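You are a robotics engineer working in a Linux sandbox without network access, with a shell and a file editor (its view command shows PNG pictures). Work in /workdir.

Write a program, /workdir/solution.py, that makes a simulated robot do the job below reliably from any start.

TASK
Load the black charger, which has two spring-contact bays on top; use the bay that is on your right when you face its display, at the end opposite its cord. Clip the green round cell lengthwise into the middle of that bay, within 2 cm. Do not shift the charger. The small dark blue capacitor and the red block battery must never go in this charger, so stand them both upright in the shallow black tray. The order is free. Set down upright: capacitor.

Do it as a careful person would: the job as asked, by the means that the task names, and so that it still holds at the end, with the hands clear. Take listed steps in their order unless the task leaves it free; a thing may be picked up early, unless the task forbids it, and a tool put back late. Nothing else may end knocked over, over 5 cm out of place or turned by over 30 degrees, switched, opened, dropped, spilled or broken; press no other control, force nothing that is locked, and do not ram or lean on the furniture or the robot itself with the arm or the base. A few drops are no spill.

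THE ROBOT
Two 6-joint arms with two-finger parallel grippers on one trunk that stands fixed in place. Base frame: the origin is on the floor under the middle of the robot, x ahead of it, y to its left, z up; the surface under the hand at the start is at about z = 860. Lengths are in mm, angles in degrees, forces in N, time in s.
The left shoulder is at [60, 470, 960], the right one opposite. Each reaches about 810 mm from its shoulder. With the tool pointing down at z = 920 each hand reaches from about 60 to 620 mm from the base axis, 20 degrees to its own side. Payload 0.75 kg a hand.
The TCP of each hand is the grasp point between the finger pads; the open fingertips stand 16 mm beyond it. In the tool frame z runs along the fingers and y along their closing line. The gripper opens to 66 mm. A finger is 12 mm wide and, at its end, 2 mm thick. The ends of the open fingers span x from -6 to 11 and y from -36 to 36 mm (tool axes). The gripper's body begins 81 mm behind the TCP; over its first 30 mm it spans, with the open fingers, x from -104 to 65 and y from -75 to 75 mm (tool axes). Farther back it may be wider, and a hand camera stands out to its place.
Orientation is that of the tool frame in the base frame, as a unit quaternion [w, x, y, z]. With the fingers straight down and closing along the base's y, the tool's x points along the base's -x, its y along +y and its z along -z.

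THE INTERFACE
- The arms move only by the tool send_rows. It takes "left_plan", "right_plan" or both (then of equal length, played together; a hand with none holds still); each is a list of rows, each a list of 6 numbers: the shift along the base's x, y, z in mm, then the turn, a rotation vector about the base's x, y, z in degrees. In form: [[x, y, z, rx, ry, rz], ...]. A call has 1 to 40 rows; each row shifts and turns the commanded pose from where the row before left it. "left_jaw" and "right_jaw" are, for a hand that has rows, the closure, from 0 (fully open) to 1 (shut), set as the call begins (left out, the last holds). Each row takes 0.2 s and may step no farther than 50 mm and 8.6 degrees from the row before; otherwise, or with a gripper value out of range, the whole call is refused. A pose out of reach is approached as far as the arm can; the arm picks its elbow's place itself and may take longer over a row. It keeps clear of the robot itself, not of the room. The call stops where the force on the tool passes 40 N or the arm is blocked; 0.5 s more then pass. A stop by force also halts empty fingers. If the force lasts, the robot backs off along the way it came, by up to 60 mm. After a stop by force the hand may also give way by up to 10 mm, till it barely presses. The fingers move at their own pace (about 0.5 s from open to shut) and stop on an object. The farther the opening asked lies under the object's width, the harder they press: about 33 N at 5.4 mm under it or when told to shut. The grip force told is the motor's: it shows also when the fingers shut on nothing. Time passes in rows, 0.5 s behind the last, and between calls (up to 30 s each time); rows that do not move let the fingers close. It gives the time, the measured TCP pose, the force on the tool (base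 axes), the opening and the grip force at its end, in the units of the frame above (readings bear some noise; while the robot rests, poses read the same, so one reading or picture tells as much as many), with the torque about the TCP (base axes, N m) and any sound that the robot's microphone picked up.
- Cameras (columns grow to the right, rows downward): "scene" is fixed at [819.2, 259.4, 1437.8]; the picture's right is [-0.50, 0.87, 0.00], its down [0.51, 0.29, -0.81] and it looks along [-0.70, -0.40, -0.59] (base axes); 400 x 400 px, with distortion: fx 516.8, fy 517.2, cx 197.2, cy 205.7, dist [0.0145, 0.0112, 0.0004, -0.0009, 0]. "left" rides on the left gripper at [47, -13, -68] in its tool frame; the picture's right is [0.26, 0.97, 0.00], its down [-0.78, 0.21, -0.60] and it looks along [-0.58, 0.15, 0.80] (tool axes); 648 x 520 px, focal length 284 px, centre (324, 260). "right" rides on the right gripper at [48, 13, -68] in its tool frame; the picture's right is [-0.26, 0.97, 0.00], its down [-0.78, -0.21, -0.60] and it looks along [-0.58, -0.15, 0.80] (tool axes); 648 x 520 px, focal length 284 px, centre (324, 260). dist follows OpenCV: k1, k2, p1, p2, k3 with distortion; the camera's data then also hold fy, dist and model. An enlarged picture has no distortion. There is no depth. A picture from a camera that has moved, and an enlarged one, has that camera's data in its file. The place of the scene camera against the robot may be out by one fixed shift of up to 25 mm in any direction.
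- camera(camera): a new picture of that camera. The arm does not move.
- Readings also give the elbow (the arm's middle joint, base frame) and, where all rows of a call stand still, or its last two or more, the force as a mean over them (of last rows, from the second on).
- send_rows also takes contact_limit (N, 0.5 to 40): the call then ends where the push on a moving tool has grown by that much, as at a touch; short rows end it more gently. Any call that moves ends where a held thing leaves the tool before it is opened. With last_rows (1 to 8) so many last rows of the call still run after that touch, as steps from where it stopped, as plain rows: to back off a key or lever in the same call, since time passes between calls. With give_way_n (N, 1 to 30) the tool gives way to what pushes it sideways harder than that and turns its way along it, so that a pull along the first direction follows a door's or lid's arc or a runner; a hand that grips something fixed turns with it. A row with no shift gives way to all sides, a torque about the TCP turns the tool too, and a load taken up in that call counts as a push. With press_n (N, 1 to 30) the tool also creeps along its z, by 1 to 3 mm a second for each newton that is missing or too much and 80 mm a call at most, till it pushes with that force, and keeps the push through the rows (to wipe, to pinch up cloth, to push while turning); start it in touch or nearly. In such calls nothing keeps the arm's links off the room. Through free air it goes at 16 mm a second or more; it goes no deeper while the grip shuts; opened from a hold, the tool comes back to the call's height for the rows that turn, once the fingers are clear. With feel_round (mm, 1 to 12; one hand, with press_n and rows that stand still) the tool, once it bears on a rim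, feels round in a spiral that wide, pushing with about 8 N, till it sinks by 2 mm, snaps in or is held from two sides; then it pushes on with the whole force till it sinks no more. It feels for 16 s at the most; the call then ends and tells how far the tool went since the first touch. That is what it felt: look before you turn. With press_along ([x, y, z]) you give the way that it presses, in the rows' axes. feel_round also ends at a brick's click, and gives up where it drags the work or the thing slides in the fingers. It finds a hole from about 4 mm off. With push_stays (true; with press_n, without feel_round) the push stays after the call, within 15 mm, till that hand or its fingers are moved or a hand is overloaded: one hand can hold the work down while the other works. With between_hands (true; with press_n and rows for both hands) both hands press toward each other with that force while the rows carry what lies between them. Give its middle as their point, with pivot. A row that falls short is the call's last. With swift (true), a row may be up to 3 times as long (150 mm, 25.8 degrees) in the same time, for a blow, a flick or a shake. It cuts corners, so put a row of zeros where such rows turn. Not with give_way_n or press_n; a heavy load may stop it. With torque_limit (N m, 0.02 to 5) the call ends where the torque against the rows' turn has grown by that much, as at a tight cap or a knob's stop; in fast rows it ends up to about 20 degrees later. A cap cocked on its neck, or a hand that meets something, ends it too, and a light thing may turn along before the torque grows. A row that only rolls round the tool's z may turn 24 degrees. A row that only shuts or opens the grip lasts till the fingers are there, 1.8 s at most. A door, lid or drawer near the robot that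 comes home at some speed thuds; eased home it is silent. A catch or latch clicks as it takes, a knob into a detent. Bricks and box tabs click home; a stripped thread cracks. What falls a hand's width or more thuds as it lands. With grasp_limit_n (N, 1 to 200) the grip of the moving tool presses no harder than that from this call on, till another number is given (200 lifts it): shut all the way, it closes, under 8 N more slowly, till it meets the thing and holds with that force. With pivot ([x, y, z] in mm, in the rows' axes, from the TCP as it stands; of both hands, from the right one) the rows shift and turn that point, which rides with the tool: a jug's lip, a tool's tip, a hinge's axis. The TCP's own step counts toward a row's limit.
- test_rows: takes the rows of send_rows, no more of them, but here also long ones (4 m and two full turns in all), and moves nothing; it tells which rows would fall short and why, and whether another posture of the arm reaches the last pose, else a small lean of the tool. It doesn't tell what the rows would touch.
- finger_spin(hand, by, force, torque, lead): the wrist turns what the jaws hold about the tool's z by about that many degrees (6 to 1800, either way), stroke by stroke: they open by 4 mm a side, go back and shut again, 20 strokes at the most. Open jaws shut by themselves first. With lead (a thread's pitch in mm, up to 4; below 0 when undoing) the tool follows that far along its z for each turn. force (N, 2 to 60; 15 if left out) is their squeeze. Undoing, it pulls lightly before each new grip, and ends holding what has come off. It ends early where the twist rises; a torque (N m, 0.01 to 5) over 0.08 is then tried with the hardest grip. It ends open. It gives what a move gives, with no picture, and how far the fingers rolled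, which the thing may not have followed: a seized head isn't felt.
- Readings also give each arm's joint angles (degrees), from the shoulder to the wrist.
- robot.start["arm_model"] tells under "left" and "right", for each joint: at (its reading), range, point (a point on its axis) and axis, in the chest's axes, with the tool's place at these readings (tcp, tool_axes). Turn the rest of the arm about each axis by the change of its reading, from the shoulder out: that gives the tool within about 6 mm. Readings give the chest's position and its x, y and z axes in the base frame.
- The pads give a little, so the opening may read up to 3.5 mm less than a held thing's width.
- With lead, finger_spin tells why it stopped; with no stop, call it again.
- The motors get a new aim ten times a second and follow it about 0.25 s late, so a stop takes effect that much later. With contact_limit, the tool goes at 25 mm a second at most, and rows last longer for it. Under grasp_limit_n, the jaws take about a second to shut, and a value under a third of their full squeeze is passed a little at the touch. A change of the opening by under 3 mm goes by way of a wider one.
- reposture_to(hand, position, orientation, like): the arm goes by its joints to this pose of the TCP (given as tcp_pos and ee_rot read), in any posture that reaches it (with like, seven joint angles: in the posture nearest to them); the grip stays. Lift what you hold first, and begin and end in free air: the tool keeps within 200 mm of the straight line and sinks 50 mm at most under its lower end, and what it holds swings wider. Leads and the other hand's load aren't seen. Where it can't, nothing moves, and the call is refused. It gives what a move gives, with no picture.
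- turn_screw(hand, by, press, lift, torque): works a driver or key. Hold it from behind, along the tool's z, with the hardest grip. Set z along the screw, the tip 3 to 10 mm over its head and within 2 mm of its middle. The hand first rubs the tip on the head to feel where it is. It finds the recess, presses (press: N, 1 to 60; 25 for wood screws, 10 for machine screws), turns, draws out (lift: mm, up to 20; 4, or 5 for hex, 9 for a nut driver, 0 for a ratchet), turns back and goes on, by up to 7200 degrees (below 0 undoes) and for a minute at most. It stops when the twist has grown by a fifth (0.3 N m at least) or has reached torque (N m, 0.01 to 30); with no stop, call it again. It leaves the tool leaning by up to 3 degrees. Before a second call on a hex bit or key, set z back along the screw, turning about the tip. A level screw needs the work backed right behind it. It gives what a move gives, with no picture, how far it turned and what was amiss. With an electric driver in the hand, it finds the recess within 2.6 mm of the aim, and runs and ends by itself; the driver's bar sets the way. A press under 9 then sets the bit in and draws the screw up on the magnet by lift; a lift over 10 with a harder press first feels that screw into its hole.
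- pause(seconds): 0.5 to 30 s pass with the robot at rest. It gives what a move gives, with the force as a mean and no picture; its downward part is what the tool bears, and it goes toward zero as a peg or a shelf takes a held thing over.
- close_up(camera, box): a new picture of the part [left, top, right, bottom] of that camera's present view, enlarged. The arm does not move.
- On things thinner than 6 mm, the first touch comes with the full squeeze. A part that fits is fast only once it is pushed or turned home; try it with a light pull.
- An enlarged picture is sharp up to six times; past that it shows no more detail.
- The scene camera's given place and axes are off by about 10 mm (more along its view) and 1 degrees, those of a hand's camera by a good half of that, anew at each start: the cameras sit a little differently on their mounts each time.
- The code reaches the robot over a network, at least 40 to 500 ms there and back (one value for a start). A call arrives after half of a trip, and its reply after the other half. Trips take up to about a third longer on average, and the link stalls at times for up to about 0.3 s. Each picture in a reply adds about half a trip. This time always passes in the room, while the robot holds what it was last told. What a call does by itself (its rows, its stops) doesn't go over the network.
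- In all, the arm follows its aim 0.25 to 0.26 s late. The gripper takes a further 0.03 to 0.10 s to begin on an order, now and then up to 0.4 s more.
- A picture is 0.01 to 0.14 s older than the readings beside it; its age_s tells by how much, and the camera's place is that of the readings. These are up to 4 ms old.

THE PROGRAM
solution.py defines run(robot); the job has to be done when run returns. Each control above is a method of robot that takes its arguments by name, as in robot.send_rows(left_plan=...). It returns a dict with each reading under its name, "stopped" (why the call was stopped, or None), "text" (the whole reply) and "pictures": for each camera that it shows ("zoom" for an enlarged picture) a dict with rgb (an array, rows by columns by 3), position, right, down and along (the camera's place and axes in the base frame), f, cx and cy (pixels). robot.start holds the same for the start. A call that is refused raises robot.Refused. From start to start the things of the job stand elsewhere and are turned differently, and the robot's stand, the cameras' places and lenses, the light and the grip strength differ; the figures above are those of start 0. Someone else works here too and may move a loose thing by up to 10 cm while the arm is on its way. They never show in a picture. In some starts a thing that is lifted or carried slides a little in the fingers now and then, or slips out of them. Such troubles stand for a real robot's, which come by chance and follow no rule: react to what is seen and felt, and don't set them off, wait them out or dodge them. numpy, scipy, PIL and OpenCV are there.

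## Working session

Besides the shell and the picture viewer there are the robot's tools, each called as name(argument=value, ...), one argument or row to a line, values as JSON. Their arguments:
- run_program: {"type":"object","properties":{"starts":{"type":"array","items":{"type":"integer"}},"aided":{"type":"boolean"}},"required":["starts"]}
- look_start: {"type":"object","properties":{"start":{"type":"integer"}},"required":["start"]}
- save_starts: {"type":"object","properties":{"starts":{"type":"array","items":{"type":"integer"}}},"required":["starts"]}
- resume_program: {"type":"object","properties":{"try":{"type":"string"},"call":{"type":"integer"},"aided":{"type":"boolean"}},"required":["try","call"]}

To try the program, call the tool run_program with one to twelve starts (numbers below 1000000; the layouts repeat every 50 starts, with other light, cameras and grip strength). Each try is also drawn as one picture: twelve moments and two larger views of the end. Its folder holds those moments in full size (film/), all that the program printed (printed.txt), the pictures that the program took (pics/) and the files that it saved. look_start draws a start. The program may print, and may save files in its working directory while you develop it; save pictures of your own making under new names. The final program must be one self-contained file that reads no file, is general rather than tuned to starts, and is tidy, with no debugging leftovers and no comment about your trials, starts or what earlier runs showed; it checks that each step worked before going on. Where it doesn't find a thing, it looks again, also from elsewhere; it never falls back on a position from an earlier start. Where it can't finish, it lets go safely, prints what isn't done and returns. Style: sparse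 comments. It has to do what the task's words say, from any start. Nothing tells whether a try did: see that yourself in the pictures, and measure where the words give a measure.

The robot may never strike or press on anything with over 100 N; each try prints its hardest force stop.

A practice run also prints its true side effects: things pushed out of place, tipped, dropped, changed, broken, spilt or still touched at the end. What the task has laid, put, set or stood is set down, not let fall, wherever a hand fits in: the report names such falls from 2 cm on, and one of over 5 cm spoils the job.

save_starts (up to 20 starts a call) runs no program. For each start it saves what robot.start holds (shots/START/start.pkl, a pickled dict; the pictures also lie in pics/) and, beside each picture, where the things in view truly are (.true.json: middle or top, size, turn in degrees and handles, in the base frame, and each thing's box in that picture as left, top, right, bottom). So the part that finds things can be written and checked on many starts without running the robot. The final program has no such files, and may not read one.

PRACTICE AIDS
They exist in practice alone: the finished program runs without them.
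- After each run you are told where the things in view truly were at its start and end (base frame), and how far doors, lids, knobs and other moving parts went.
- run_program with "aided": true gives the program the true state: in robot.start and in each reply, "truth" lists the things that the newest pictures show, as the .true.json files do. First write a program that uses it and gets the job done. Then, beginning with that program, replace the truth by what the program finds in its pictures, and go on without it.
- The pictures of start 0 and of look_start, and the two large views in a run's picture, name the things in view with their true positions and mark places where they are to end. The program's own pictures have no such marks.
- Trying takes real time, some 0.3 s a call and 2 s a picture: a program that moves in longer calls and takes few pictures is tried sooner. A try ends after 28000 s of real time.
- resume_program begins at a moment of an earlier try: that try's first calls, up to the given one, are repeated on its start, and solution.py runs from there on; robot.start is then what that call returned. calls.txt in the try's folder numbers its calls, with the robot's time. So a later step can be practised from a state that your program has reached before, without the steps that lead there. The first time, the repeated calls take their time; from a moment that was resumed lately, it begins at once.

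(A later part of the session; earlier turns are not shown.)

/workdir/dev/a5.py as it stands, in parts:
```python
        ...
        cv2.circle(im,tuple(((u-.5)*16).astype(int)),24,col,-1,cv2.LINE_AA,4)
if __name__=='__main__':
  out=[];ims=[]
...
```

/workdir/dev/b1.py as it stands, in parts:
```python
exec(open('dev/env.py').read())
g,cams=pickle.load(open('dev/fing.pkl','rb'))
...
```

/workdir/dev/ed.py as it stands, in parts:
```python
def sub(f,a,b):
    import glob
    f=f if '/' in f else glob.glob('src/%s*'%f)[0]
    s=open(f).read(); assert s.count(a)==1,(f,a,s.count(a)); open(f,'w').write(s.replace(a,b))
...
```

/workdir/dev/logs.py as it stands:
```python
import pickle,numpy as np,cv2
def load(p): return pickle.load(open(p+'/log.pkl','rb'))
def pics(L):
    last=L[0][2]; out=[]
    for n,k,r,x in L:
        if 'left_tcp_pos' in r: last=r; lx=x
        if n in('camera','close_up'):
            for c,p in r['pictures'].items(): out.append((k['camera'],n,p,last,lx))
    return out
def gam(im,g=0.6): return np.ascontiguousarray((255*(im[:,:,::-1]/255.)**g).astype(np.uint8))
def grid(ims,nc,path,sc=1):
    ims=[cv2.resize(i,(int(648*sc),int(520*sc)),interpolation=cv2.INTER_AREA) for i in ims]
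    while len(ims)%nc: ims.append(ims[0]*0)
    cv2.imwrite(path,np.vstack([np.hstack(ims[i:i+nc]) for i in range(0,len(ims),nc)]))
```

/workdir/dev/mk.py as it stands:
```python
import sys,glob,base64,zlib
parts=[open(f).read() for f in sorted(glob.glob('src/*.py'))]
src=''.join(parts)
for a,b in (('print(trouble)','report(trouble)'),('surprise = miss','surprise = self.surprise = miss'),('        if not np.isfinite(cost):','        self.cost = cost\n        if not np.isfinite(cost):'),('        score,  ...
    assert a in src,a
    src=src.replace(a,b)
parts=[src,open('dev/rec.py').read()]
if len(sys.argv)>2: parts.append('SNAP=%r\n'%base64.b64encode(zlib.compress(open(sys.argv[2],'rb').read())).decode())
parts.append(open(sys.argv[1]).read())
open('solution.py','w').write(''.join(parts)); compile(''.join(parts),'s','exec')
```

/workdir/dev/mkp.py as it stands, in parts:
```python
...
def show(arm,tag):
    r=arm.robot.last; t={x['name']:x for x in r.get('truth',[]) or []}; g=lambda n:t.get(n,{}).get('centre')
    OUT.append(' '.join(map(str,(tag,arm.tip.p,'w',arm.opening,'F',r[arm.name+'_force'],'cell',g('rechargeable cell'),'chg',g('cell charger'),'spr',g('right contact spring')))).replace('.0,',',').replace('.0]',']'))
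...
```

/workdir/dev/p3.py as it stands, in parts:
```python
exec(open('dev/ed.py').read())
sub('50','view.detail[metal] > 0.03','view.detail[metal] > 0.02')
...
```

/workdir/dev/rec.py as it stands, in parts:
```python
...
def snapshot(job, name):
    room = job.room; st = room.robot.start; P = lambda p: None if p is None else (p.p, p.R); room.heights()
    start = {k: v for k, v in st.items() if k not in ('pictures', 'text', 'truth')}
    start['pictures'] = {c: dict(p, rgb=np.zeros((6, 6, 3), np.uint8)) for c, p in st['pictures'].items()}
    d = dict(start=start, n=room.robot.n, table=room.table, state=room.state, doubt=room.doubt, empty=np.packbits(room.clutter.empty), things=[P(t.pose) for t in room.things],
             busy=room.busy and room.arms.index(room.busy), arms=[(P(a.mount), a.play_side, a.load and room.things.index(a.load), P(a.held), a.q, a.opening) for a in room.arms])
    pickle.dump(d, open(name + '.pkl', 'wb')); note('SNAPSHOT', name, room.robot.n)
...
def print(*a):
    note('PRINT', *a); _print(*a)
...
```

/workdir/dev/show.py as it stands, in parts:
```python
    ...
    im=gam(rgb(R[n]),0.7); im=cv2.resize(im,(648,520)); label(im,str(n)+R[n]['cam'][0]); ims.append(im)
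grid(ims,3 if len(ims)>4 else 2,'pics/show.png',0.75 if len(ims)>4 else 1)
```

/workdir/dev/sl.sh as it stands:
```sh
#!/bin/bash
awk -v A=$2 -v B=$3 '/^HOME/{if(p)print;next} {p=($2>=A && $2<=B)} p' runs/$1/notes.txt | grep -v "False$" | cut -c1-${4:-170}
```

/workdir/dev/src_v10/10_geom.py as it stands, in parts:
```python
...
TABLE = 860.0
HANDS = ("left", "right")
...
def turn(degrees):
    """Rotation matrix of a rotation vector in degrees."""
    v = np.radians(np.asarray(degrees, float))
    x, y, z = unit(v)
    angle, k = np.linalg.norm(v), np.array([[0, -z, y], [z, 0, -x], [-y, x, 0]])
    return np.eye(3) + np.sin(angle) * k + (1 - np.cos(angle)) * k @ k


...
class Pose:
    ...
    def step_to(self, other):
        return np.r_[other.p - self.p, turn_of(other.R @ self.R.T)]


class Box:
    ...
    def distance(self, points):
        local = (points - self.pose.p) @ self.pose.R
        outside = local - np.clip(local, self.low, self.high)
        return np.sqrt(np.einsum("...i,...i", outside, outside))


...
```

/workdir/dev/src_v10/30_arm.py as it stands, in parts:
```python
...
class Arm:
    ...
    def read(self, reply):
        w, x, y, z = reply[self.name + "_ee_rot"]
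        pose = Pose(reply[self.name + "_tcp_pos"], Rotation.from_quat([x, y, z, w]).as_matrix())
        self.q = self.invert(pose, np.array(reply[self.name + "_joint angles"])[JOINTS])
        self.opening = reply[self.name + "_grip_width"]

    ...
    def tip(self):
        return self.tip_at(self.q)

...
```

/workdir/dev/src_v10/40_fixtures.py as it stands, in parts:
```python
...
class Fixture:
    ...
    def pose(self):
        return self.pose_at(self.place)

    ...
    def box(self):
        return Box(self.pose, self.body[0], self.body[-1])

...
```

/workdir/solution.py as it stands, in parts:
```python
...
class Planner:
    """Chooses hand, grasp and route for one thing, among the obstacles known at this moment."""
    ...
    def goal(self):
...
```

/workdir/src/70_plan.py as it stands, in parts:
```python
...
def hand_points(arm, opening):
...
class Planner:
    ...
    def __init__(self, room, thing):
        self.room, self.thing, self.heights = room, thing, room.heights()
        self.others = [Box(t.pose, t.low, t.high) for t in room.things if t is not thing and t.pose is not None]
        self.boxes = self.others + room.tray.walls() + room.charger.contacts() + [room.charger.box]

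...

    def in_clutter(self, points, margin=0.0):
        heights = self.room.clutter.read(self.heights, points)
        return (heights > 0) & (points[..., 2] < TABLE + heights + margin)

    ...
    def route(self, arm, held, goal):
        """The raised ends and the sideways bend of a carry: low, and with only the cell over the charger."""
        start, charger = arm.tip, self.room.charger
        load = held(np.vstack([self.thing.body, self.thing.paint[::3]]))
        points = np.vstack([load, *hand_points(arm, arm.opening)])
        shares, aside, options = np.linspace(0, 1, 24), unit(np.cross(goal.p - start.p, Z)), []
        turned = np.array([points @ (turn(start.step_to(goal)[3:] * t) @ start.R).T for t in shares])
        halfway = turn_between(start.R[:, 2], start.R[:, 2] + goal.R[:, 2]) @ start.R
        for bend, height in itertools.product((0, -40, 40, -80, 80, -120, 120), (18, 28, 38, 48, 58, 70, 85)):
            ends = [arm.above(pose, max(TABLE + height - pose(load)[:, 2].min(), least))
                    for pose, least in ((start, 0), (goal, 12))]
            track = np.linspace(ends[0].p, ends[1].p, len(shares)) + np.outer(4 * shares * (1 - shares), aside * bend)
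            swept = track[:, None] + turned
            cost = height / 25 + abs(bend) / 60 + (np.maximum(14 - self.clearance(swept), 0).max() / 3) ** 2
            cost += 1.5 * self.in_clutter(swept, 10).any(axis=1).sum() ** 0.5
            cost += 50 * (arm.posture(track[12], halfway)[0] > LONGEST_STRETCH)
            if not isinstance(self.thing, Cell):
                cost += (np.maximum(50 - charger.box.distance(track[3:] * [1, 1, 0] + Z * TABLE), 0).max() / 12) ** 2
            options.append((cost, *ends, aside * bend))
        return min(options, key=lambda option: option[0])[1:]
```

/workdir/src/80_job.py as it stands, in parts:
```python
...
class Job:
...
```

```bash
cd /workdir; ls shots | wc -l; python3 - <<'E'
import glob,json,numpy as np
rows=[]
for d in sorted(glob.glob('shots/*'),key=lambda s:int(s.split('/')[1])):
    n=int(d.split('/')[1])
    if n>=50: continue
    T={}
    for f in glob.glob(d+'/**/*.true.json',recursive=True):
        j=json.load(open(f))
        for t in (j if isinstance(j,list) else j.get('things',j.get('truth',[]))):
            if 'centre' in t: T[t['name']]=t
    g=lambda k: np.int32(T[k]['centre'][:2]) if k in T else None
    print(n,'bat',g('block battery'),'cap',g('capacitor'),'cell',g('rechargeable cell'),'plug',g('cell charger plug'),T.get('cell charger plug',{}).get('size'),'chg',g('cell charger'),'tray',g('antistatic tray'))
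E
```

```text
40
0 bat [362 200] cap [279  98] cell [368 -72] plug [440 300] [36.0, 40.0, 43.0] chg [430  50] tray [ 380 -200]
1 bat [390 232] cap [420 139] cell [ 330 -137] plug [490 300] [36.0, 40.0, 43.0] chg [480  50] tray [ 430 -200]
2 bat [295 262] cap [343 130] cell [272 -95] plug [440 300] [36.0, 40.0, 43.0] chg [430  50] tray [ 380 -200]
3 bat [330 209] cap [407  81] cell [ 330 -194] plug [490 250] [36.0, 40.0, 43.0] chg [480   0] tray [ 430 -250]
4 bat [383 264] cap [424 177] cell [345 -18] plug [490 300] [36.0, 40.0, 43.0] chg [480  50] tray [ 430 -200]
5 bat [295 198] cap [440 116] cell [ 318 -140] plug [440 250] [36.0, 40.0, 43.0] chg [430   0] tray [ 380 -250]
6 bat [259 218] cap [411 113] cell [ 295 -157] plug [440 250] [36.0, 40.0, 43.0] chg [430   0] tray [ 380 -250]
7 bat [311 251] cap [365 222] cell [371   0] plug [440 350] [36.0, 40.0, 43.0] chg [430 100] tray [ 380 -150]
8 bat [272 215] cap [221 134] cell [337  51] plug [440 300] [36.0, 40.0, 43.0] chg [430  50] tray [ 380 -200]
9 bat [422 214] cap [459 125] cell [ 392 -119] plug [490 250] [36.0, 40.0, 43.0] chg [480   0] tray [ 430 -250]
10 bat [420 431] cap [405 191] cell [419 -15] plug [440 350] [36.0, 40.0, 43.0] chg [430 100] tray [ 380 -150]
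11 bat [305 155] cap [293  85] cell [ 455 -101] plug [440 250] [36.0, 40.0, 43.0] chg [430   0] tray [ 380 -250]
12 bat [443 302] cap [436 113] cell [ 262 -145] plug [440 250] [36.0, 40.0, 43.0] chg [430   0] tray [ 380 -250]
13 bat [271 260] cap [339  91] cell [353  22] plug [440 300] [36.0, 40.0, 43.0] chg [430  50] tray [ 380 -200]
14 bat [257 210] cap [243 108] cell [364  63] plug [440 300] [36.0, 40.0, 43.0] chg [430  50] tray [ 380 -200]
15 bat [339 179] cap [429 101] cell [321 -70] plug [490 250] [36.0, 40.0, 43.0] chg [480   0] tray [ 430 -250]
16 bat [293 296] cap [263 219] cell [264 -14] plug [440 350] [36.0, 40.0, 43.0] chg [430 100] tray [ 380 -150]
17 bat [404 222] cap [389 139] cell [309 -16] plug [440 300] [36.0, 40.0, 43.0] chg [430  50] tray [ 380 -200]
18 bat [342 217] cap [261 110] cell [395 -59] plug [440 300] [36.0, 40.0, 43.0] chg [430  50] tray [ 380 -200]
19 bat [339 277] cap [447 179] cell [318   4] plug [490 350] [36.0, 40.0, 43.0] chg [480 100] tray [ 430 -150]
20 bat [398 267] cap [330 227] cell [307 -48] plug [440 350] [36.0, 40.0, 43.0] chg [430 100] tray [ 380 -150]
21 bat [397 154] cap [315  98] cell [ 309 -126] plug [440 250] [36.0, 40.0, 43.0] chg [430   0] tray [ 380 -250]
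22 bat [390 184] cap [419  94] cell [363 -39] plug [440 250] [36.0, 40.0, 43.0] chg [430   0] tray [ 380 -250]
23 bat [330 216] cap [346  60] cell [ 298 -113] plug None None chg [430   0] tray [ 380 -250]
24 bat [298 304] cap [420 209] cell [311  73] plug [440 350] [36.0, 40.0, 43.0] chg [430 100] tray [ 380 -150]
25 bat [427 353] cap [211 162] cell [323 -46] plug [440 300] [36.0, 40.0, 43.0] chg [430  50] tray [ 380 -200]
26 bat [328 202] cap [438 179] cell [335  50] plug [440 300] [36.0, 40.0, 43.0] chg [430  50] tray [ 380 -200]
27 bat [298 256] cap [240 160] cell [452 -97] plug [440 300] [36.0, 40.0, 43.0] chg [430  50] tray [ 380 -200]
28 bat [392 167] cap [279 123] cell [318 -61] plug [440 250] [36.0, 40.0, 43.0] chg [430   0] tray [ 380 -250]
29 bat [403 224] cap [444  92] cell [409 -27] plug [490 250] [36.0, 40.0, 43.0] chg [480   0] tray [ 430 -250]
30 bat [361 291] cap [426 187] cell [279   2] plug [440 350] [36.0, 40.0, 43.0] chg [430 100] tray [ 380 -150]
31 bat [380 218] cap [256 101] cell [318 -82] plug [440 300] [36.0, 40.0, 43.0] chg [430  50] tray [ 380 -200]
32 bat [270 227] cap [331  70] cell [253 -46] plug [440 300] [36.0, 40.0, 43.0] chg [430  50] tray [ 380 -200]
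33 bat [425 229] cap [412  50] cell [490 -93] plug [490 300] [36.0, 40.0, 43.0] chg [480  50] tray [ 430 -200]
34 bat [406 257] cap [406 144] cell [412  88] plug [490 350] [36.0, 40.0, 43.0] chg [480 100] tray [ 430 -150]
35 bat [299 154] cap [254  83] cell [332 -73] plug [440 250] [36.0, 40.0, 43.0] chg [430   0] tray [ 380 -250]
36 bat [288 214] cap [303 133] cell [305 -93] plug [440 300] [36.0, 40.0, 43.0] chg [430  50] tray [ 380 -200]
37 bat [384 284] cap [306 128] cell [309 -51] plug [440 350] [36.0, 40.0, 43.0] chg [430 100] tray [ 380 -150]
38 bat [359 157] cap [285 124] cell [381 -19] plug [490 250] [36.0, 40.0, 43.0] chg [480   0] tray [ 430 -250]
39 bat [427 417] cap [351 119] cell [249 -20] plug [440 350] [36.0, 40.0, 43.0] chg [430 100] tray [ 380 -150]
```

```bash
cd /workdir; cat > dev/g1.py <<'E'
_route = Planner.route
def route(self, arm, held, goal):
    snapshot(type('J', (), dict(room=self.room)), 'route_%03d' % self.room.robot.n)
    pickle.dump(((goal.p, goal.R), (held.p, held.R), arm.name, dict(TRUTH)), open('goal_%03d.pkl' % self.room.robot.n, 'wb'))
    return _route(self, arm, held, goal)
Planner.route = route
E
python3 dev/mk.py dev/g1.py; wc -l solution.py
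```

```text
1727 solution.py
```

run_program(
  starts=[71044,80010,80012,80025,80039],
  aided=true,
)

```text
start 71044: the program ran to its end; ended at 265 s after 254 calls; force stops 0; side effects: none; picture: runs/047_start71044/film.png
truly, at the start (base frame, mm): rechargeable cell middle [356.0, 25.0, 867.0], turned 0.0 degrees; right charger bay top [448.0, 50.0, 896.0], turned 0.0 degrees; capacitor middle [252.0, 89.0, 875.0], turned 172.0 degrees; antistatic tray top [380.0, -200.0, 863.0], turned 0.0 degrees; block battery middle [435.0, 353.0, 884.0], turned 146.0 degrees; cell charger cord middle [451.0, 202.0, 878.0]; cell charger middle [430.0, 50.0, 883.0], turned 0.0 degrees; antistatic tray middle [380.0, -200.0, 871.0], turned 0.0 degrees; cell charger plug middle [440.0, 300.0, 881.0], turned 0.0 degrees; antistatic brush middle [490.0, 220.0, 868.0], turned 0.0 degrees; cleaning cloth middle [318.0, 368.0, 861.0]; blue audio board middle [535.0, 282.0, 865.0], turned -98.0 degrees; supply lead plug middle [538.0, 0.0, 863.0], turned -90.0 degrees; supply lead middle [616.0, 99.0, 863.0]; lab beaker middle [525.0, 440.0, 907.0], turned -90.0 degrees; ultrasonic bath power switch middle [617.0, 374.0, 891.0], turned to -12.0 degrees (shut -12.0, open 12.0)
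truly, at the end (base frame, mm): rechargeable cell middle [447.0, 51.0, 903.0], turned 0.0 degrees; right charger bay top [448.0, 51.0, 896.0], turned 1.0 degrees; capacitor middle [427.0, -200.0, 879.0], turned 99.0 degrees; antistatic tray top [380.0, -200.0, 863.0], turned 0.0 degrees; block battery middle [349.0, -200.0, 888.0], turned 179.0 degrees; cleaning cloth middle [318.0, 368.0, 861.0]; cell charger plug middle [428.0, 299.0, 881.0], turned 5.0 degrees; antistatic tray middle [380.0, -200.0, 871.0], turned 0.0 degrees; cell charger cord middle [446.0, 204.0, 878.0]; lab beaker middle [525.0, 440.0, 907.0], turned -90.0 degrees; antistatic brush middle [489.0, 221.0, 868.0], turned -1.0 degrees; jug of flux cleaner middle [506.0, 550.0, 923.0], turned 0.0 degrees; blue audio board middle [535.0, 282.0, 865.0], turned -98.0 degrees; four-port controller board middle [576.0, -324.0, 882.0], turned -90.0 degrees; card loader board middle [590.0, -463.0, 882.0], turned -88.0 degrees; ultrasonic bath power switch middle [617.0, 374.0, 891.0], turned to -12.0 degrees (shut -12.0, open 12.0)
truly, parts that move: ultrasonic bath power switch turns from -12 (shut) to 12 (open) degrees: -12 at the start, -12 to -12 on the way, -12 at the end; left contact spring slides from 0 (shut) to 3 (open) mm: -0 at the start, -0 to -0 on the way, -0 at the end; right contact spring slides from 0 (shut) to 3 (open) mm: -0 at the start, -0 to 1.1 on the way, 1.1 at the end; bath lid turns from 0 (shut) to 105 (open) degrees: -0 at the start, -0 to -0 on the way, -0 at the end; bath start button slides from 0 (shut) to 2 (open) mm: -0 at the start, -0 to -0 on the way, -0 at the end; disc hub turns from 0 (shut) to 360 (open) degrees: -0 at the start, -0 to -0 on the way, -0 at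 the end; fan push switch slides from 0 (shut) to 3 (open) mm: -0 at the start, -0 to -0 on the way, -0 at the end; fan rotor turns from 0 (shut) to 360 (open) degrees: 0 at the start, 0 to 0 on the way, 0 at the end
Done: the battery in the tray
Done: the capacitor in the tray
Done: the cell in the charger

start 80010: the program ran to its end; ended at 308 s after 259 calls; force stops 1, the hardest at 40 N; side effects: none; picture: runs/047_start80010/film.png
truly, at the start (base frame, mm): rechargeable cell middle [419.0, -15.0, 867.0], turned 0.0 degrees; right charger bay top [448.0, 100.0, 896.0], turned 0.0 degrees; capacitor middle [405.0, 191.0, 875.0], turned 61.0 degrees; antistatic tray top [380.0, -150.0, 863.0], turned 0.0 degrees; block battery middle [420.0, 431.0, 884.0], turned -23.0 degrees; cell charger cord middle [451.0, 252.0, 878.0]; left contact spring middle [413.0, 75.0, 903.0], slid to -0.0 (shut 0.0, open 3.0); cell charger plug middle [440.0, 350.0, 881.0], turned 0.0 degrees; cell charger middle [430.0, 100.0, 883.0], turned 0.0 degrees; right contact spring middle [448.0, 75.0, 903.0], slid to -0.0 (shut 0.0, open 3.0); antistatic tray middle [380.0, -150.0, 871.0], turned 0.0 degrees; antistatic brush middle [490.0, 270.0, 868.0], turned 0.0 degrees; cleaning cloth middle [318.0, 418.0, 861.0]; blue audio board middle [535.0, 332.0, 865.0], turned -98.0 degrees; supply lead plug middle [538.0, 50.0, 863.0], turned -90.0 degrees; supply lead middle [616.0, 149.0, 863.0]
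truly, at the end (base frame, mm): rechargeable cell middle [445.0, 102.0, 903.0], turned -1.0 degrees; right charger bay top [445.0, 101.0, 896.0], turned 0.0 degrees; capacitor middle [412.0, -148.0, 879.0], turned 56.0 degrees; antistatic tray top [380.0, -150.0, 863.0], turned 0.0 degrees; block battery middle [347.0, -153.0, 888.0], turned -176.0 degrees; cleaning cloth middle [318.0, 418.0, 861.0]; cell charger plug middle [440.0, 350.0, 881.0], turned 0.0 degrees; cell charger cord middle [450.0, 253.0, 878.0]; antistatic tray middle [380.0, -150.0, 871.0], turned 0.0 degrees; antistatic brush middle [490.0, 271.0, 868.0], turned -1.0 degrees; lab beaker middle [525.0, 490.0, 907.0], turned -90.0 degrees; blue audio board middle [535.0, 332.0, 865.0], turned -98.0 degrees; four-port controller board middle [576.0, -274.0, 882.0], turned -90.0 degrees; cell charger middle [428.0, 101.0, 883.0], turned 0.0 degrees; left contact spring middle [410.0, 76.0, 903.0], slid to -0.0 (shut 0.0, open 3.0); card loader board middle [590.0, -413.0, 882.0], turned -88.0 degrees
truly, parts that move: left contact spring slides from 0 (shut) to 3 (open) mm: -0 at the start, -0 to -0 on the way, -0 at the end; right contact spring slides from 0 (shut) to 3 (open) mm: -0 at the start, -0 to 1.4 on the way, 1.1 at the end; disc hub turns from 0 (shut) to 360 (open) degrees: -0 at the start, -0 to -0 on the way, -0 at the end; fan push switch slides from 0 (shut) to 3 (open) mm: -0 at the start, -0 to -0 on the way, -0 at the end; ultrasonic bath power switch turns from -12 (shut) to 12 (open) degrees: -12 at the start, -12 to -12 on the way, -12 at the end; bath start button slides from 0 (shut) to 2 (open) mm: -0 at the start, -0 to -0 on the way, -0 at the end; reset lever turns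 from 0 (shut) to 22 (open) degrees: -0 at the start, -0 to -0 on the way, -0 at the end
TROUBLE 176 the fingers closed to 23 mm on the cell
Done: the battery in the tray
Done: the capacitor in the tray
Done: the cell in the charger

start 80012: the program ran to its end; ended at 341 s after 272 calls; force stops 0; side effects: none; picture: runs/047_start80012/film.png
truly, at the start (base frame, mm): rechargeable cell middle [262.0, -145.0, 867.0], turned 0.0 degrees; right charger bay top [448.0, 0.0, 896.0], turned 0.0 degrees; capacitor middle [436.0, 113.0, 875.0], turned 14.0 degrees; antistatic tray top [380.0, -250.0, 863.0], turned 0.0 degrees; block battery middle [443.0, 302.0, 884.0], turned -24.0 degrees; cell charger middle [430.0, 0.0, 883.0], turned 0.0 degrees; cell charger cord middle [458.0, 154.0, 876.0]; antistatic tray middle [380.0, -250.0, 871.0], turned 0.0 degrees; cell charger plug middle [440.0, 250.0, 881.0], turned 0.0 degrees; antistatic brush middle [490.0, 170.0, 868.0], turned 0.0 degrees; cleaning cloth middle [318.0, 318.0, 861.0]; supply lead plug middle [538.0, -50.0, 863.0], turned -90.0 degrees; blue audio board middle [535.0, 232.0, 865.0], turned -98.0 degrees; supply lead middle [616.0, 49.0, 863.0]; reset lever middle [570.0, -321.0, 894.0], turned to -0.0 degrees (shut 0.0, open 22.0); lab beaker middle [525.0, 390.0, 907.0], turned -90.0 degrees
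truly, at the end (base frame, mm): rechargeable cell middle [446.0, 1.0, 903.0], turned 0.0 degrees; right charger bay top [448.0, 0.0, 896.0], turned 0.0 degrees; capacitor middle [427.0, -249.0, 879.0], turned 11.0 degrees; antistatic tray top [380.0, -250.0, 863.0], turned 0.0 degrees; block battery middle [349.0, -250.0, 888.0], turned -1.0 degrees; cleaning cloth middle [318.0, 318.0, 861.0]; antistatic tray middle [380.0, -250.0, 871.0], turned 0.0 degrees; cell charger plug middle [440.0, 250.0, 881.0], turned 0.0 degrees; lab beaker middle [525.0, 390.0, 907.0], turned -90.0 degrees; cell charger cord middle [458.0, 154.0, 876.0]; four-port controller board middle [576.0, -374.0, 882.0], turned -90.0 degrees; reset lever middle [570.0, -321.0, 894.0], turned to -0.0 degrees (shut 0.0, open 22.0); antistatic brush middle [490.0, 170.0, 868.0], turned 0.0 degrees; blue audio board middle [535.0, 232.0, 865.0], turned -98.0 degrees; card loader board middle [590.0, -513.0, 882.0], turned -88.0 degrees; fan push switch middle [630.0, -341.0, 903.0], slid to -0.0 (shut 0.0, open 3.0)
truly, parts that move: reset lever turns from 0 (shut) to 22 (open) degrees: -0 at the start, -0 to -0 on the way, -0 at the end; ultrasonic bath power switch turns from -12 (shut) to 12 (open) degrees: -12 at the start, -12 to -12 on the way, -12 at the end; fan push switch slides from 0 (shut) to 3 (open) mm: -0 at the start, -0 to -0 on the way, -0 at the end; left contact spring slides from 0 (shut) to 3 (open) mm: -0 at the start, -0 to -0 on the way, -0 at the end; right contact spring slides from 0 (shut) to 3 (open) mm: -0 at the start, -0 to 1.1 on the way, 1.1 at the end; disc hub turns from 0 (shut) to 360 (open) degrees: -0 at the start, -0 to -0 on the way, -0 at the end; bath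 lid turns from 0 (shut) to 105 (open) degrees: -0 at the start, -0 to -0 on the way, -0 at the end; bath start button slides from 0 (shut) to 2 (open) mm: -0 at the start, -0 to -0 on the way, -0 at the end
Done: the battery in the tray
Done: the capacitor in the tray
Done: the cell in the charger

start 80025: the program ran to its end; ended at 275 s after 265 calls; force stops 0; side effects: none; picture: runs/047_start80025/film.png
truly, at the start (base frame, mm): rechargeable cell middle [323.0, -46.0, 867.0], turned 0.0 degrees; right charger bay top [448.0, 50.0, 896.0], turned 0.0 degrees; capacitor middle [211.0, 162.0, 875.0], turned 72.0 degrees; antistatic tray top [380.0, -200.0, 863.0], turned 0.0 degrees; block battery middle [427.0, 353.0, 884.0], turned -2.0 degrees; cell charger middle [430.0, 50.0, 883.0], turned 0.0 degrees; cell charger cord middle [451.0, 202.0, 878.0]; cell charger plug middle [440.0, 300.0, 881.0], turned 0.0 degrees; antistatic brush middle [490.0, 220.0, 868.0], turned 0.0 degrees; antistatic tray middle [380.0, -200.0, 871.0], turned 0.0 degrees; cleaning cloth middle [318.0, 368.0, 861.0]; supply lead plug middle [538.0, 0.0, 863.0], turned -90.0 degrees; blue audio board middle [535.0, 282.0, 865.0], turned -98.0 degrees; supply lead middle [616.0, 99.0, 863.0]; lab beaker middle [525.0, 440.0, 907.0], turned -90.0 degrees; ultrasonic bath power switch middle [617.0, 374.0, 891.0], turned to -12.0 degrees (shut -12.0, open 12.0)
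truly, at the end (base frame, mm): rechargeable cell middle [449.0, 51.0, 903.0], turned 0.0 degrees; right charger bay top [448.0, 50.0, 896.0], turned 0.0 degrees; capacitor middle [425.0, -197.0, 879.0], turned 81.0 degrees; antistatic tray top [380.0, -200.0, 863.0], turned 0.0 degrees; block battery middle [349.0, -199.0, 888.0], turned -1.0 degrees; cleaning cloth middle [318.0, 368.0, 861.0]; cell charger plug middle [440.0, 300.0, 881.0], turned 0.0 degrees; antistatic tray middle [380.0, -200.0, 871.0], turned 0.0 degrees; cell charger cord middle [451.0, 202.0, 878.0]; antistatic brush middle [490.0, 220.0, 868.0], turned 0.0 degrees; blue audio board middle [535.0, 282.0, 865.0], turned -98.0 degrees; four-port controller board middle [576.0, -324.0, 882.0], turned -90.0 degrees; card loader board middle [590.0, -463.0, 882.0], turned -88.0 degrees; ultrasonic bath power switch middle [617.0, 374.0, 891.0], turned to -12.0 degrees (shut -12.0, open 12.0); bath start button middle [620.0, 422.0, 892.0], slid to -0.0 (shut 0.0, open 2.0); disc hub middle [620.0, -453.0, 919.0], turned to -0.0 degrees (shut 0.0, open 360.0)
truly, parts that move: ultrasonic bath power switch turns from -12 (shut) to 12 (open) degrees: -12 at the start, -12 to -12 on the way, -12 at the end; left contact spring slides from 0 (shut) to 3 (open) mm: -0 at the start, -0 to -0 on the way, -0 at the end; right contact spring slides from 0 (shut) to 3 (open) mm: -0 at the start, -0 to 1.2 on the way, 1.2 at the end; disc hub turns from 0 (shut) to 360 (open) degrees: -0 at the start, -0 to -0 on the way, -0 at the end; fan push switch slides from 0 (shut) to 3 (open) mm: -0 at the start, -0 to -0 on the way, -0 at the end; bath start button slides from 0 (shut) to 2 (open) mm: -0 at the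 start, -0 to -0 on the way, -0 at the end; bath lid turns from 0 (shut) to 105 (open) degrees: -0 at the start, -0 to -0 on the way, -0 at the end; reset lever turns from 0 (shut) to 22 (open) degrees: -0 at the start, -0 to -0 on the way, -0 at the end
Done: the battery in the tray
Done: the capacitor in the tray
Done: the cell in the charger

start 80039: the program ran to its end; ended at 260 s after 268 calls; force stops 0; side effects: none; picture: runs/047_start80039/film.png
truly, at the start (base frame, mm): rechargeable cell middle [249.0, -20.0, 867.0], turned 0.0 degrees; right charger bay top [448.0, 100.0, 896.0], turned 0.0 degrees; capacitor middle [351.0, 119.0, 875.0], turned 80.0 degrees; antistatic tray top [380.0, -150.0, 863.0], turned 0.0 degrees; block battery middle [427.0, 417.0, 884.0], turned -118.0 degrees; cell charger middle [430.0, 100.0, 883.0], turned 0.0 degrees; right contact spring middle [448.0, 75.0, 903.0], slid to -0.0 (shut 0.0, open 3.0); antistatic tray middle [380.0, -150.0, 871.0], turned 0.0 degrees; cell charger cord middle [451.0, 252.0, 878.0]; antistatic brush middle [490.0, 270.0, 868.0], turned 0.0 degrees; cell charger plug middle [440.0, 350.0, 881.0], turned 0.0 degrees; supply lead plug middle [538.0, 50.0, 863.0], turned -90.0 degrees; cleaning cloth middle [318.0, 418.0, 861.0]; blue audio board middle [535.0, 332.0, 865.0], turned -98.0 degrees; supply lead middle [616.0, 149.0, 863.0]; four-port controller board middle [576.0, -274.0, 882.0], turned -90.0 degrees
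truly, at the end (base frame, mm): rechargeable cell middle [447.0, 100.0, 903.0], turned 0.0 degrees; right charger bay top [447.0, 99.0, 896.0], turned 0.0 degrees; capacitor middle [425.0, -149.0, 879.0], turned 2.0 degrees; antistatic tray top [380.0, -150.0, 863.0], turned 0.0 degrees; block battery middle [349.0, -151.0, 888.0], turned 0.0 degrees; cleaning cloth middle [318.0, 418.0, 861.0]; cell charger plug middle [440.0, 350.0, 881.0], turned 0.0 degrees; cell charger cord middle [451.0, 252.0, 878.0]; antistatic tray middle [380.0, -150.0, 871.0], turned 0.0 degrees; antistatic brush middle [490.0, 270.0, 868.0], turned 0.0 degrees; lab beaker middle [525.0, 490.0, 907.0], turned -90.0 degrees; blue audio board middle [535.0, 332.0, 865.0], turned -98.0 degrees; four-port controller board middle [576.0, -274.0, 882.0], turned -90.0 degrees; jug of flux cleaner middle [505.0, 600.0, 923.0], turned 0.0 degrees; cell charger middle [430.0, 99.0, 883.0], turned 0.0 degrees; left contact spring middle [412.0, 74.0, 903.0], slid to -0.0 (shut 0.0, open 3.0)
truly, parts that move: right contact spring slides from 0 (shut) to 3 (open) mm: -0 at the start, -0 to 1.2 on the way, 1.1 at the end; left contact spring slides from 0 (shut) to 3 (open) mm: -0 at the start, -0 to -0 on the way, -0 at the end; disc hub turns from 0 (shut) to 360 (open) degrees: -0 at the start, -0 to -0 on the way, -0 at the end; fan push switch slides from 0 (shut) to 3 (open) mm: -0 at the start, -0 to -0 on the way, -0 at the end; ultrasonic bath power switch turns from -12 (shut) to 12 (open) degrees: -12 at the start, -12 to -12 on the way, -12 at the end; bath lid turns from 0 (shut) to 105 (open) degrees: -0 at the start, -0 to -0 on the way, -0 at the end; bath start button slides from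 0 (shut) to 2 (open) mm: -0 at the start, -0 to -0 on the way, -0 at the end; reset lever turns from 0 (shut) to 22 (open) degrees: -0 at the start, -0 to -0 on the way, -0 at the end
Done: the battery in the tray
Done: the capacitor in the tray
Done: the cell in the charger
```

```bash
cd /workdir; bash dev/sl.sh 047_start71044 55 85 200; echo ------; bash dev/sl.sh 047_start80010 150 215 200
```

```text
spot 56 left battery True [442.2 354.1 882.2] z [-0. -0.  1.] err [ 7.2  1.1 -1.8]
spot 58 left battery True [442.  354.2 882.2] z [-0. -0.  1.] err [ 7.   1.2 -1.8]
PLAN 58 battery left open 46 [442.  354.2 882.2] y55 p0 r0 bench cost 4.8
spot 61 left battery True [441.7 352.7 883.2] z [-0. -0.  1.] err [ 6.7 -0.3 -0.8]
spot 64 left battery True [441.3 351.8 881.8] z [-0. -0.  1.] err [ 6.3 -1.2 -2.2]
settle 64 [-0.6 -0.7 -2.4 -0.  -0.2 -0.1] F [ 4.5 -0.9  6.6]
settle 65 [ 0.9  0.4  0.6 -0.   0.1  0.1] F [ 3.9 -1.3  6.1]
grip 66 25.6 33.0 [440.7 351.5 880.1] y55 p-1 r0
hold 69 share 1.00 [-0.3 -0.3 -0.1] z [  1.   -0.  -57.3] err [ 5.9 -1.  -3.4] w 25.6
route 69 [439.5 351.9 920.3] y55 p-1 r0 > [287.7  -0.3 919.9] y90 p0 r0 [-36.7  15.8   0. ]
    ~ 70 cell charger plug 428 299 881 yaw 5.0 tilt 3
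hold 72 share 1.00 [-0.5 -0.2 -0. ] z [  0.9  -0.1 -57.3] err [ 5.7 -3.  -1.4] w 25.6
spot 73 left capacitor True [258.4  85.3 873. ] z [0. 0. 1.] err [ 6.4 -3.7 -2. ]
spot 74 left cell True [361.7  22.1 866. ] z [ 0.  1. -0.] err [ 5.7 -2.9 -1. ]
settle 75 [-0.2  1.9 -0.6 -0.1 -0.1 -0. ] F [ 3.6 -6.2  6. ]
grip 77 35.6 0.0 [288.2  -1.7 883.7] y89 p0 r0
spot 81 left battery True [289.   -1.8 884.7] z [ 0. -0.  1.] err [ 6.  -3.8  0.7]
PLAN 81 battery right open 37.5 [289.   -1.8 884.7] y0 p0 r0 tray cost 0.0
spot 85 right battery True [289.    0.6 882. ] z [ 0. -0.  1.] err [ 6.  -1.4 -2. ]
------
learn 151 right tray share 1.00 39 miss [-2.2 -1.1 -0.2  0.1 -0.2 -0.2] surprise 1.8 True [ 376.4 -152.     0.6]
hold 153 share 0.95 [ 0.1  0.  -4.1] z [  0.   -0.2 -57.3] err [-3.1 -1.9 -1.7] w 14.7
settle 154 [-0.4 -0.6 -0.9 -0.   0.1 -0. ] F [15.4 12.4 -0.3]
grip 156 24.5 0.0 [ 407.7 -151.3  867.2] y0 p0 r0
learn 160 right tray share 1.00 63 miss [-1.3 -0.4 -0.1  0.2 -0.1 -0.2] surprise 0.5 True [ 375.7 -152.1    0.4]
spot 162 right capacitor True [ 407.8 -150.6  876.7] z [-0. -0.  1.] err [-4.2 -2.6 -2.3]
ARRIVED 162 capacitor [32.1  1.3 -5.3] [-0.2 -0.1 57.3] true [32.  2.  8.] [864.0, 895.0]
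spot 164 right cell True [414.6 -17.6 865.7] z [-0.  1.  0.] err [-4.4 -2.6 -1.3]
PLAN 164 cell left open 30 [415.2 -18.2 862.1] y88 p9 r-9 bay cost 3.8
spot 168 left cell True [416.9 -16.9 866.4] z [-0.  1.  0.] err [-2.1 -1.9 -0.6]
spot 171 left cell True [416.5 -16.  865. ] z [-0.  1. -0.] err [-2.5 -1.  -2. ]
settle 171 [-0.9  0.4 -0.2 -0.1 -0.1 -0.1] F [-9.1 13.5  0.9]
settle 175 [-0.3 -1.2 -1.8  0.7  0.2  0.1] F [-6.2 10.5 14.8]
  STOP 176 stopped in row 1 (left hand): the force on the tool passed its limit at 40 N (the readings are from after the stop); the commanded pose is now the measured one
grip 176 23.4 0.1 [418.7 -16.3 862.5] y88 p10 r-10
grip 178 30.7 0.1 [420.1 -15.9 863.4] y88 p11 r-10
spot 182 left cell True [414.6 -17.1 864.2] z [-0.  1.  0.] err [-2.4 -2.1 -2.8]
PLAN 182 cell left open 30 [415.2 -17.8 860.6] y88 p9 r-10 bay cost 3.1
spot 185 left cell True [414.4 -17.  865.3] z [-0.  1. -0.] err [-2.6 -2.  -1.7]
spot 188 left cell True [414.5 -16.4 865.3] z [-0.  1. -0.] err [-2.5 -1.4 -1.7]
settle 188 [ 0.2 -1.2  2.4 -0.5 -0.2 -0.1] F [ 2.  -3.6  5.8]
settle 191 [-0.4 -0.1 -1.3  0.1 -0.7 -0.1] F [-13.2  16.9   0.1]
grip 192 12.6 22.6 [415.2 -16.7 862.2] y89 p9 r-9
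hold 195 share 0.98 [ 0.1  0.1 -3. ] z [-56.5   0.3  -9.4] err [-2.6 -1.3 -1.9] w 12.6
route 195 [408.2  -7.7 934.3] y89 p9 r-9 > [444.7  96.7 941.1] y90 p23 r0 [ 0. -0.  0.]
learn 198 left charger share 1.00 70 miss [ 0.1 -0.4 -0.5  0.2 -0.5  0.2] surprise 2.4 True [426.7  97.6   0.5]
hold 200 share 0.98 [ 0.2  0.1 -3.1] z [-56.5   0.3  -9.3] err [-3.3 -2.5 -1.2] w 12.6
settle 202 [ 0.2 -0.1  2.6 -0.1 -0.4  0.1] F [0.1 1.3 3.8]
    ~ 205 CHARGER 430 101 883 yaw 1.0 tilt 0
LAY 205 model [15.4  2.5  6.7] true [15.  1. 27.] [896.0, 924.0]
    ~ 206 CHARGER 429 101 883 yaw 1.0 tilt 0
grip 206 17.8 0.2 [442.1 100.8 905.3] y90 p23 r1
learn 210 left charger share 0.92 133 miss [-1.6  1.3 -0.5 -0.2 -0.6  0.9] surprise 5.6 True [425.3  98.4   1.4]
spot 212 left cell True [440.6  99.5 906.1] z [ 0.   1.  -0.2] err [-4.4 -2.5 -1.9]
PRESS 212 left [442.9  93.9 909.6] y91 p9 r0 stretch 536
learn 215 left charger share 0.92 133 miss [-0.7  0.6  0.5 -0.2 -0.5  0. ] surprise 3.9 True [424.8  98.7   1.4]
```

```bash
cd /workdir; cat > dev/g2.py <<'E'
exec(open('dev/env.py').read())
import pickle,os
class RB: 
    def __init__(s): s.start=None
def load(f):
    d=pickle.load(open(f,'rb')); robot=RB(); robot.start=d['start']; P=lambda p: None if p is None else Pose(*p)
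    job=Job(robot); room=job.room; room.table=d['table']; room.state[:]=d['state']; room.doubt=d['doubt']; room.charger.known=room.tray.known=True
    room.clutter.empty[:]=np.unpackbits(d['empty'])[:room.clutter.empty.size].reshape(room.clutter.empty.shape)
    for t,p in zip(room.things,d['things']): t.pose=P(p)
    room.busy=None if d['busy'] is None else room.arms[d['busy']]
    for a,(m,ps,l,h,q,o) in zip(room.arms,d['arms']): a.mount,a.play_side,a.load,a.held,a.q,a.opening=P(m),ps,None if l is None else room.things[l],P(h),q,o
    g,h,name,T=pickle.load(open(f.replace('route_','goal_'),'rb'))
    arm=room.arms[HANDS.index(name)]
    return room,arm,P(h),P(g),T
def picture(room,arm,held,goal,T,res,scale=5):
    pl=Planner(room,arm.load); H=pl.heights
    im=cv2.applyColorMap(np.uint8(H/52*255),cv2.COLORMAP_VIRIDIS); im=cv2.resize(im,None,fx=scale,fy=scale,interpolation=0)
    px=lambda p: tuple(np.int32((np.asarray(p)[:2]-room.clutter.corner)/4*scale+scale/2).tolist())
    for k,t in T.items():
        if k in('cell charger plug','lab beaker','block battery','capacitor','rechargeable cell','cell charger'):
            s=np.array(t['size'][:2])/2; c=np.array(t['centre'][:2]); cv2.rectangle(im,px(c-s),px(c+s),(0,0,255),1)
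    for (a,b,bend),col in zip(res,((255,255,255),(255,0,255))):
        for t in np.linspace(0,1,40): cv2.circle(im,px(a.p+t*(b.p-a.p)+4*t*(1-t)*bend),2,col,-1)
    return im[int(250/4*scale):int(1100/4*scale)]
if __name__=='__main__' and len(sys.argv)>1:
    ims=[]
    for f in sys.argv[1:]:
        room,arm,held,goal,T=load(f); r=Planner(room,arm.load).route(arm,held,goal); print(f,r[0].p,r[1].p,r[2])
        ims.append(picture(room,arm,held,goal,T,[r],4))
    cv2.imwrite('pics/show.png',np.hstack(ims))
E
python3 dev/g2.py $(for s in 71044 80012 80025 80039; do ls runs/047_start$s/route_* | head -1; done)
```

```text
runs/047_start71044/route_069.pkl [439.45 351.93 920.29] [287.71  -0.34 919.89] [-36.74  15.82   0.  ]
runs/047_start80012/route_066.pkl [443.34 301.12 952.43] [291.67  -0.6  951.89] [-0.  0.  0.]
runs/047_start80025/route_069.pkl [425.26 358.94 953.63] [275.84  12.57 953.19] [-0.  0.  0.]
runs/047_start80039/route_072.pkl [440.   412.65 899.99] [335.92   0.02 899.58] [-77.57  19.57   0.  ]
```

View /workdir/pics/show.png

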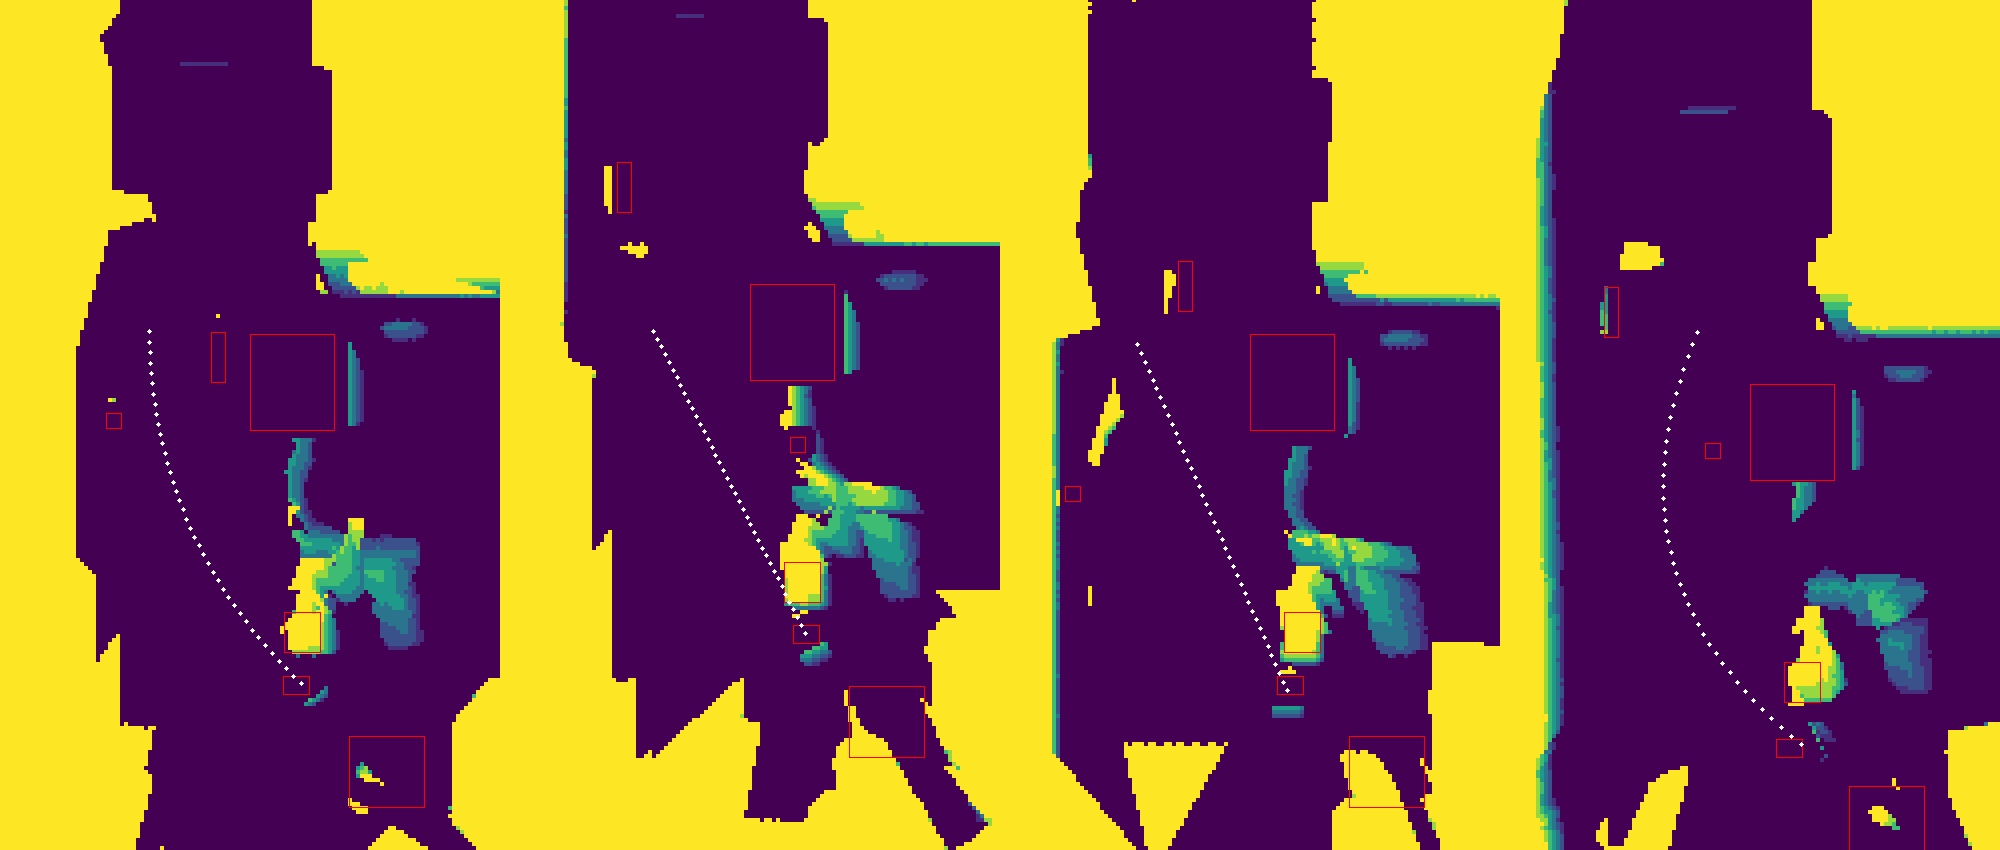

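```bash
cd /workdir; cp -r src dev/src_v11; cat dev/ed.py; cat > /tmp/e.py <<'E'
exec(open('dev/ed.py').read())
sub('70','''    def in_clutter(self, points, margin=0.0):
        heights = self.room.clutter.read(self.heights, points)
''','''    def in_clutter(self, points, margin=0.0, widened=False):
        heights = self.room.clutter.read(self.widened if widened else self.heights, points)
''')
sub('70','''        self.others = [Box(t.pose''','''        self.widened = cv2.dilate(cv2.erode(self.heights, np.ones((3, 3))), np.ones((9, 9)))
        self.others = [Box(t.pose''')
sub('70','''            cost += 1.5 * self.in_clutter(swept, 10).any(axis=1).sum() ** 0.5
''','''            cost += sum(1.5 * self.in_clutter(swept, 10, wide).any(axis=1).sum() ** 0.5 for wide in (False, True))
''')
E
python3 /tmp/e.py; cat > dev/g3.py <<'E'
import sys
args=sys.argv[1:]; sys.argv=sys.argv[:1]
exec(open('dev/g2.py').read())
new=Planner
ns={}
for f in sorted(glob.glob('dev/src_v11/*.py')): exec(compile(open(f).read(),f,'exec'),ns)
def plug_gap(room,arm,held,T,r):
    t=T.get('cell charger plug')
    if not t: return 99
    off=room.charger.pose.p-np.array(T['cell charger']['centre']); off[2]=0
    s=np.array(t['size'])/2; box=Box(Pose(np.array(t['centre'])+off),-s,s)
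    pts=np.vstack([held(np.vstack([arm.load.body,arm.load.paint])),*hand_points(arm,arm.opening)]); a,b,bend=r
    return min(box.distance(Pose(a.p+u*(b.p-a.p)+4*u*(1-u)*bend,turn(a.step_to(b)[3:]*u)@a.R)(pts)).min() for u in np.linspace(0,1,80))
ns['Cell']=Cell
for f in sorted(sum((glob.glob('runs/%s*/route_*.pkl'%a) for a in args),[])):
    room,arm,held,goal,T=load(f); out=[]
    for P in (ns['Planner'],new):
        r=P(room,arm.load).route(arm,held,goal)
        h=r[0](held(arm.load.body))[:,2].min()-TABLE
        out.append('h %3d bend %4d plug %3d'%(h,np.linalg.norm(r[2]),min(plug_gap(room,arm,held,T,r),99)))
    print(f[5:-4],arm.load.name[:3],arm.name[0],'len %3d'%np.linalg.norm(goal.p-arm.tip.p),' | '.join(out),'*'*(out[0]!=out[1]))
E
python3 dev/g3.py 047
```

```text
def sub(f,a,b):
    import glob
    f=f if '/' in f else glob.glob('src/%s*'%f)[0]
    s=open(f).read(); assert s.count(a)==1,(f,a,s.count(a)); open(f,'w').write(s.replace(a,b))
def between(f,a,b,new):
    import glob
    f=f if '/' in f else glob.glob('src/%s*'%f)[0]
    s=open(f).read(); i=s.index(a); j=len(s) if b is None else s.index(b,i); open(f,'w').write(s[:i]+new+s[j:])
047_start71044/route_069 bat l len 383 h  38 bend   40 plug   1 | h  70 bend    0 plug  27 *
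047_start71044/route_097 bat r len 212 h  38 bend    0 plug  99 | h  38 bend    0 plug  99 
047_start71044/route_138 cap r len 330 h  38 bend    0 plug  99 | h  38 bend    0 plug  99 
047_start71044/route_152 cap r len 165 h 154 bend    0 plug  99 | h 154 bend    0 plug  99 
047_start71044/route_194 cel l len  97 h  70 bend    0 plug  99 | h  70 bend    0 plug  99 
047_start80010/route_074 bat l len 590 h  70 bend   40 plug  30 | h  70 bend   40 plug  30 
047_start80010/route_109 cap l len 196 h  18 bend   80 plug  78 | h  38 bend   80 plug  88 *
047_start80010/route_136 cap r len 164 h  38 bend    0 plug  99 | h  38 bend    0 plug  99 
047_start80010/route_148 cap r len 161 h 156 bend    0 plug  99 | h 156 bend    0 plug  99 
047_start80010/route_195 cel l len 121 h  70 bend    0 plug  99 | h  70 bend    0 plug  99 
047_start80012/route_066 bat l len 338 h  70 bend    0 plug  27 | h  70 bend    0 plug  27 
047_start80012/route_090 bat r len 259 h  38 bend    0 plug  99 | h  38 bend    0 plug  99 
047_start80012/route_125 cap l len 185 h  18 bend   40 plug  82 | h  28 bend   40 plug  89 *
047_start80012/route_153 cap r len 287 h  38 bend    0 plug  99 | h  38 bend    0 plug  99 
047_start80012/route_165 cap r len 155 h 144 bend    0 plug  99 | h 144 bend    0 plug  99 
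047_start80012/route_203 cel l len 236 h  70 bend    0 plug  99 | h  70 bend    0 plug  99 
047_start80025/route_069 bat l len 377 h  70 bend    0 plug  27 | h  70 bend    0 plug  27 
047_start80025/route_097 bat r len 223 h  38 bend   40 plug  99 | h  38 bend   40 plug  99 
047_start80025/route_135 cap l len 163 h  18 bend   80 plug  99 | h  38 bend   40 plug  99 *
047_start80025/route_160 cap r len 262 h  38 bend   40 plug  99 | h  38 bend   40 plug  99 
047_start80025/route_200 cel l len 159 h  70 bend    0 plug  99 | h  70 bend    0 plug  99 
047_start80039/route_072 bat l len 425 h  18 bend   80 plug  17 | h  48 bend   80 plug  18 *
047_start80039/route_098 bat r len 158 h  38 bend    0 plug  99 | h  38 bend    0 plug  99 
047_start80039/route_139 cap r len 280 h  38 bend   39 plug  99 | h  38 bend   39 plug  99 
047_start80039/route_177 cel l len 236 h  70 bend    0 plug  99 | h  70 bend    0 plug  99 
```

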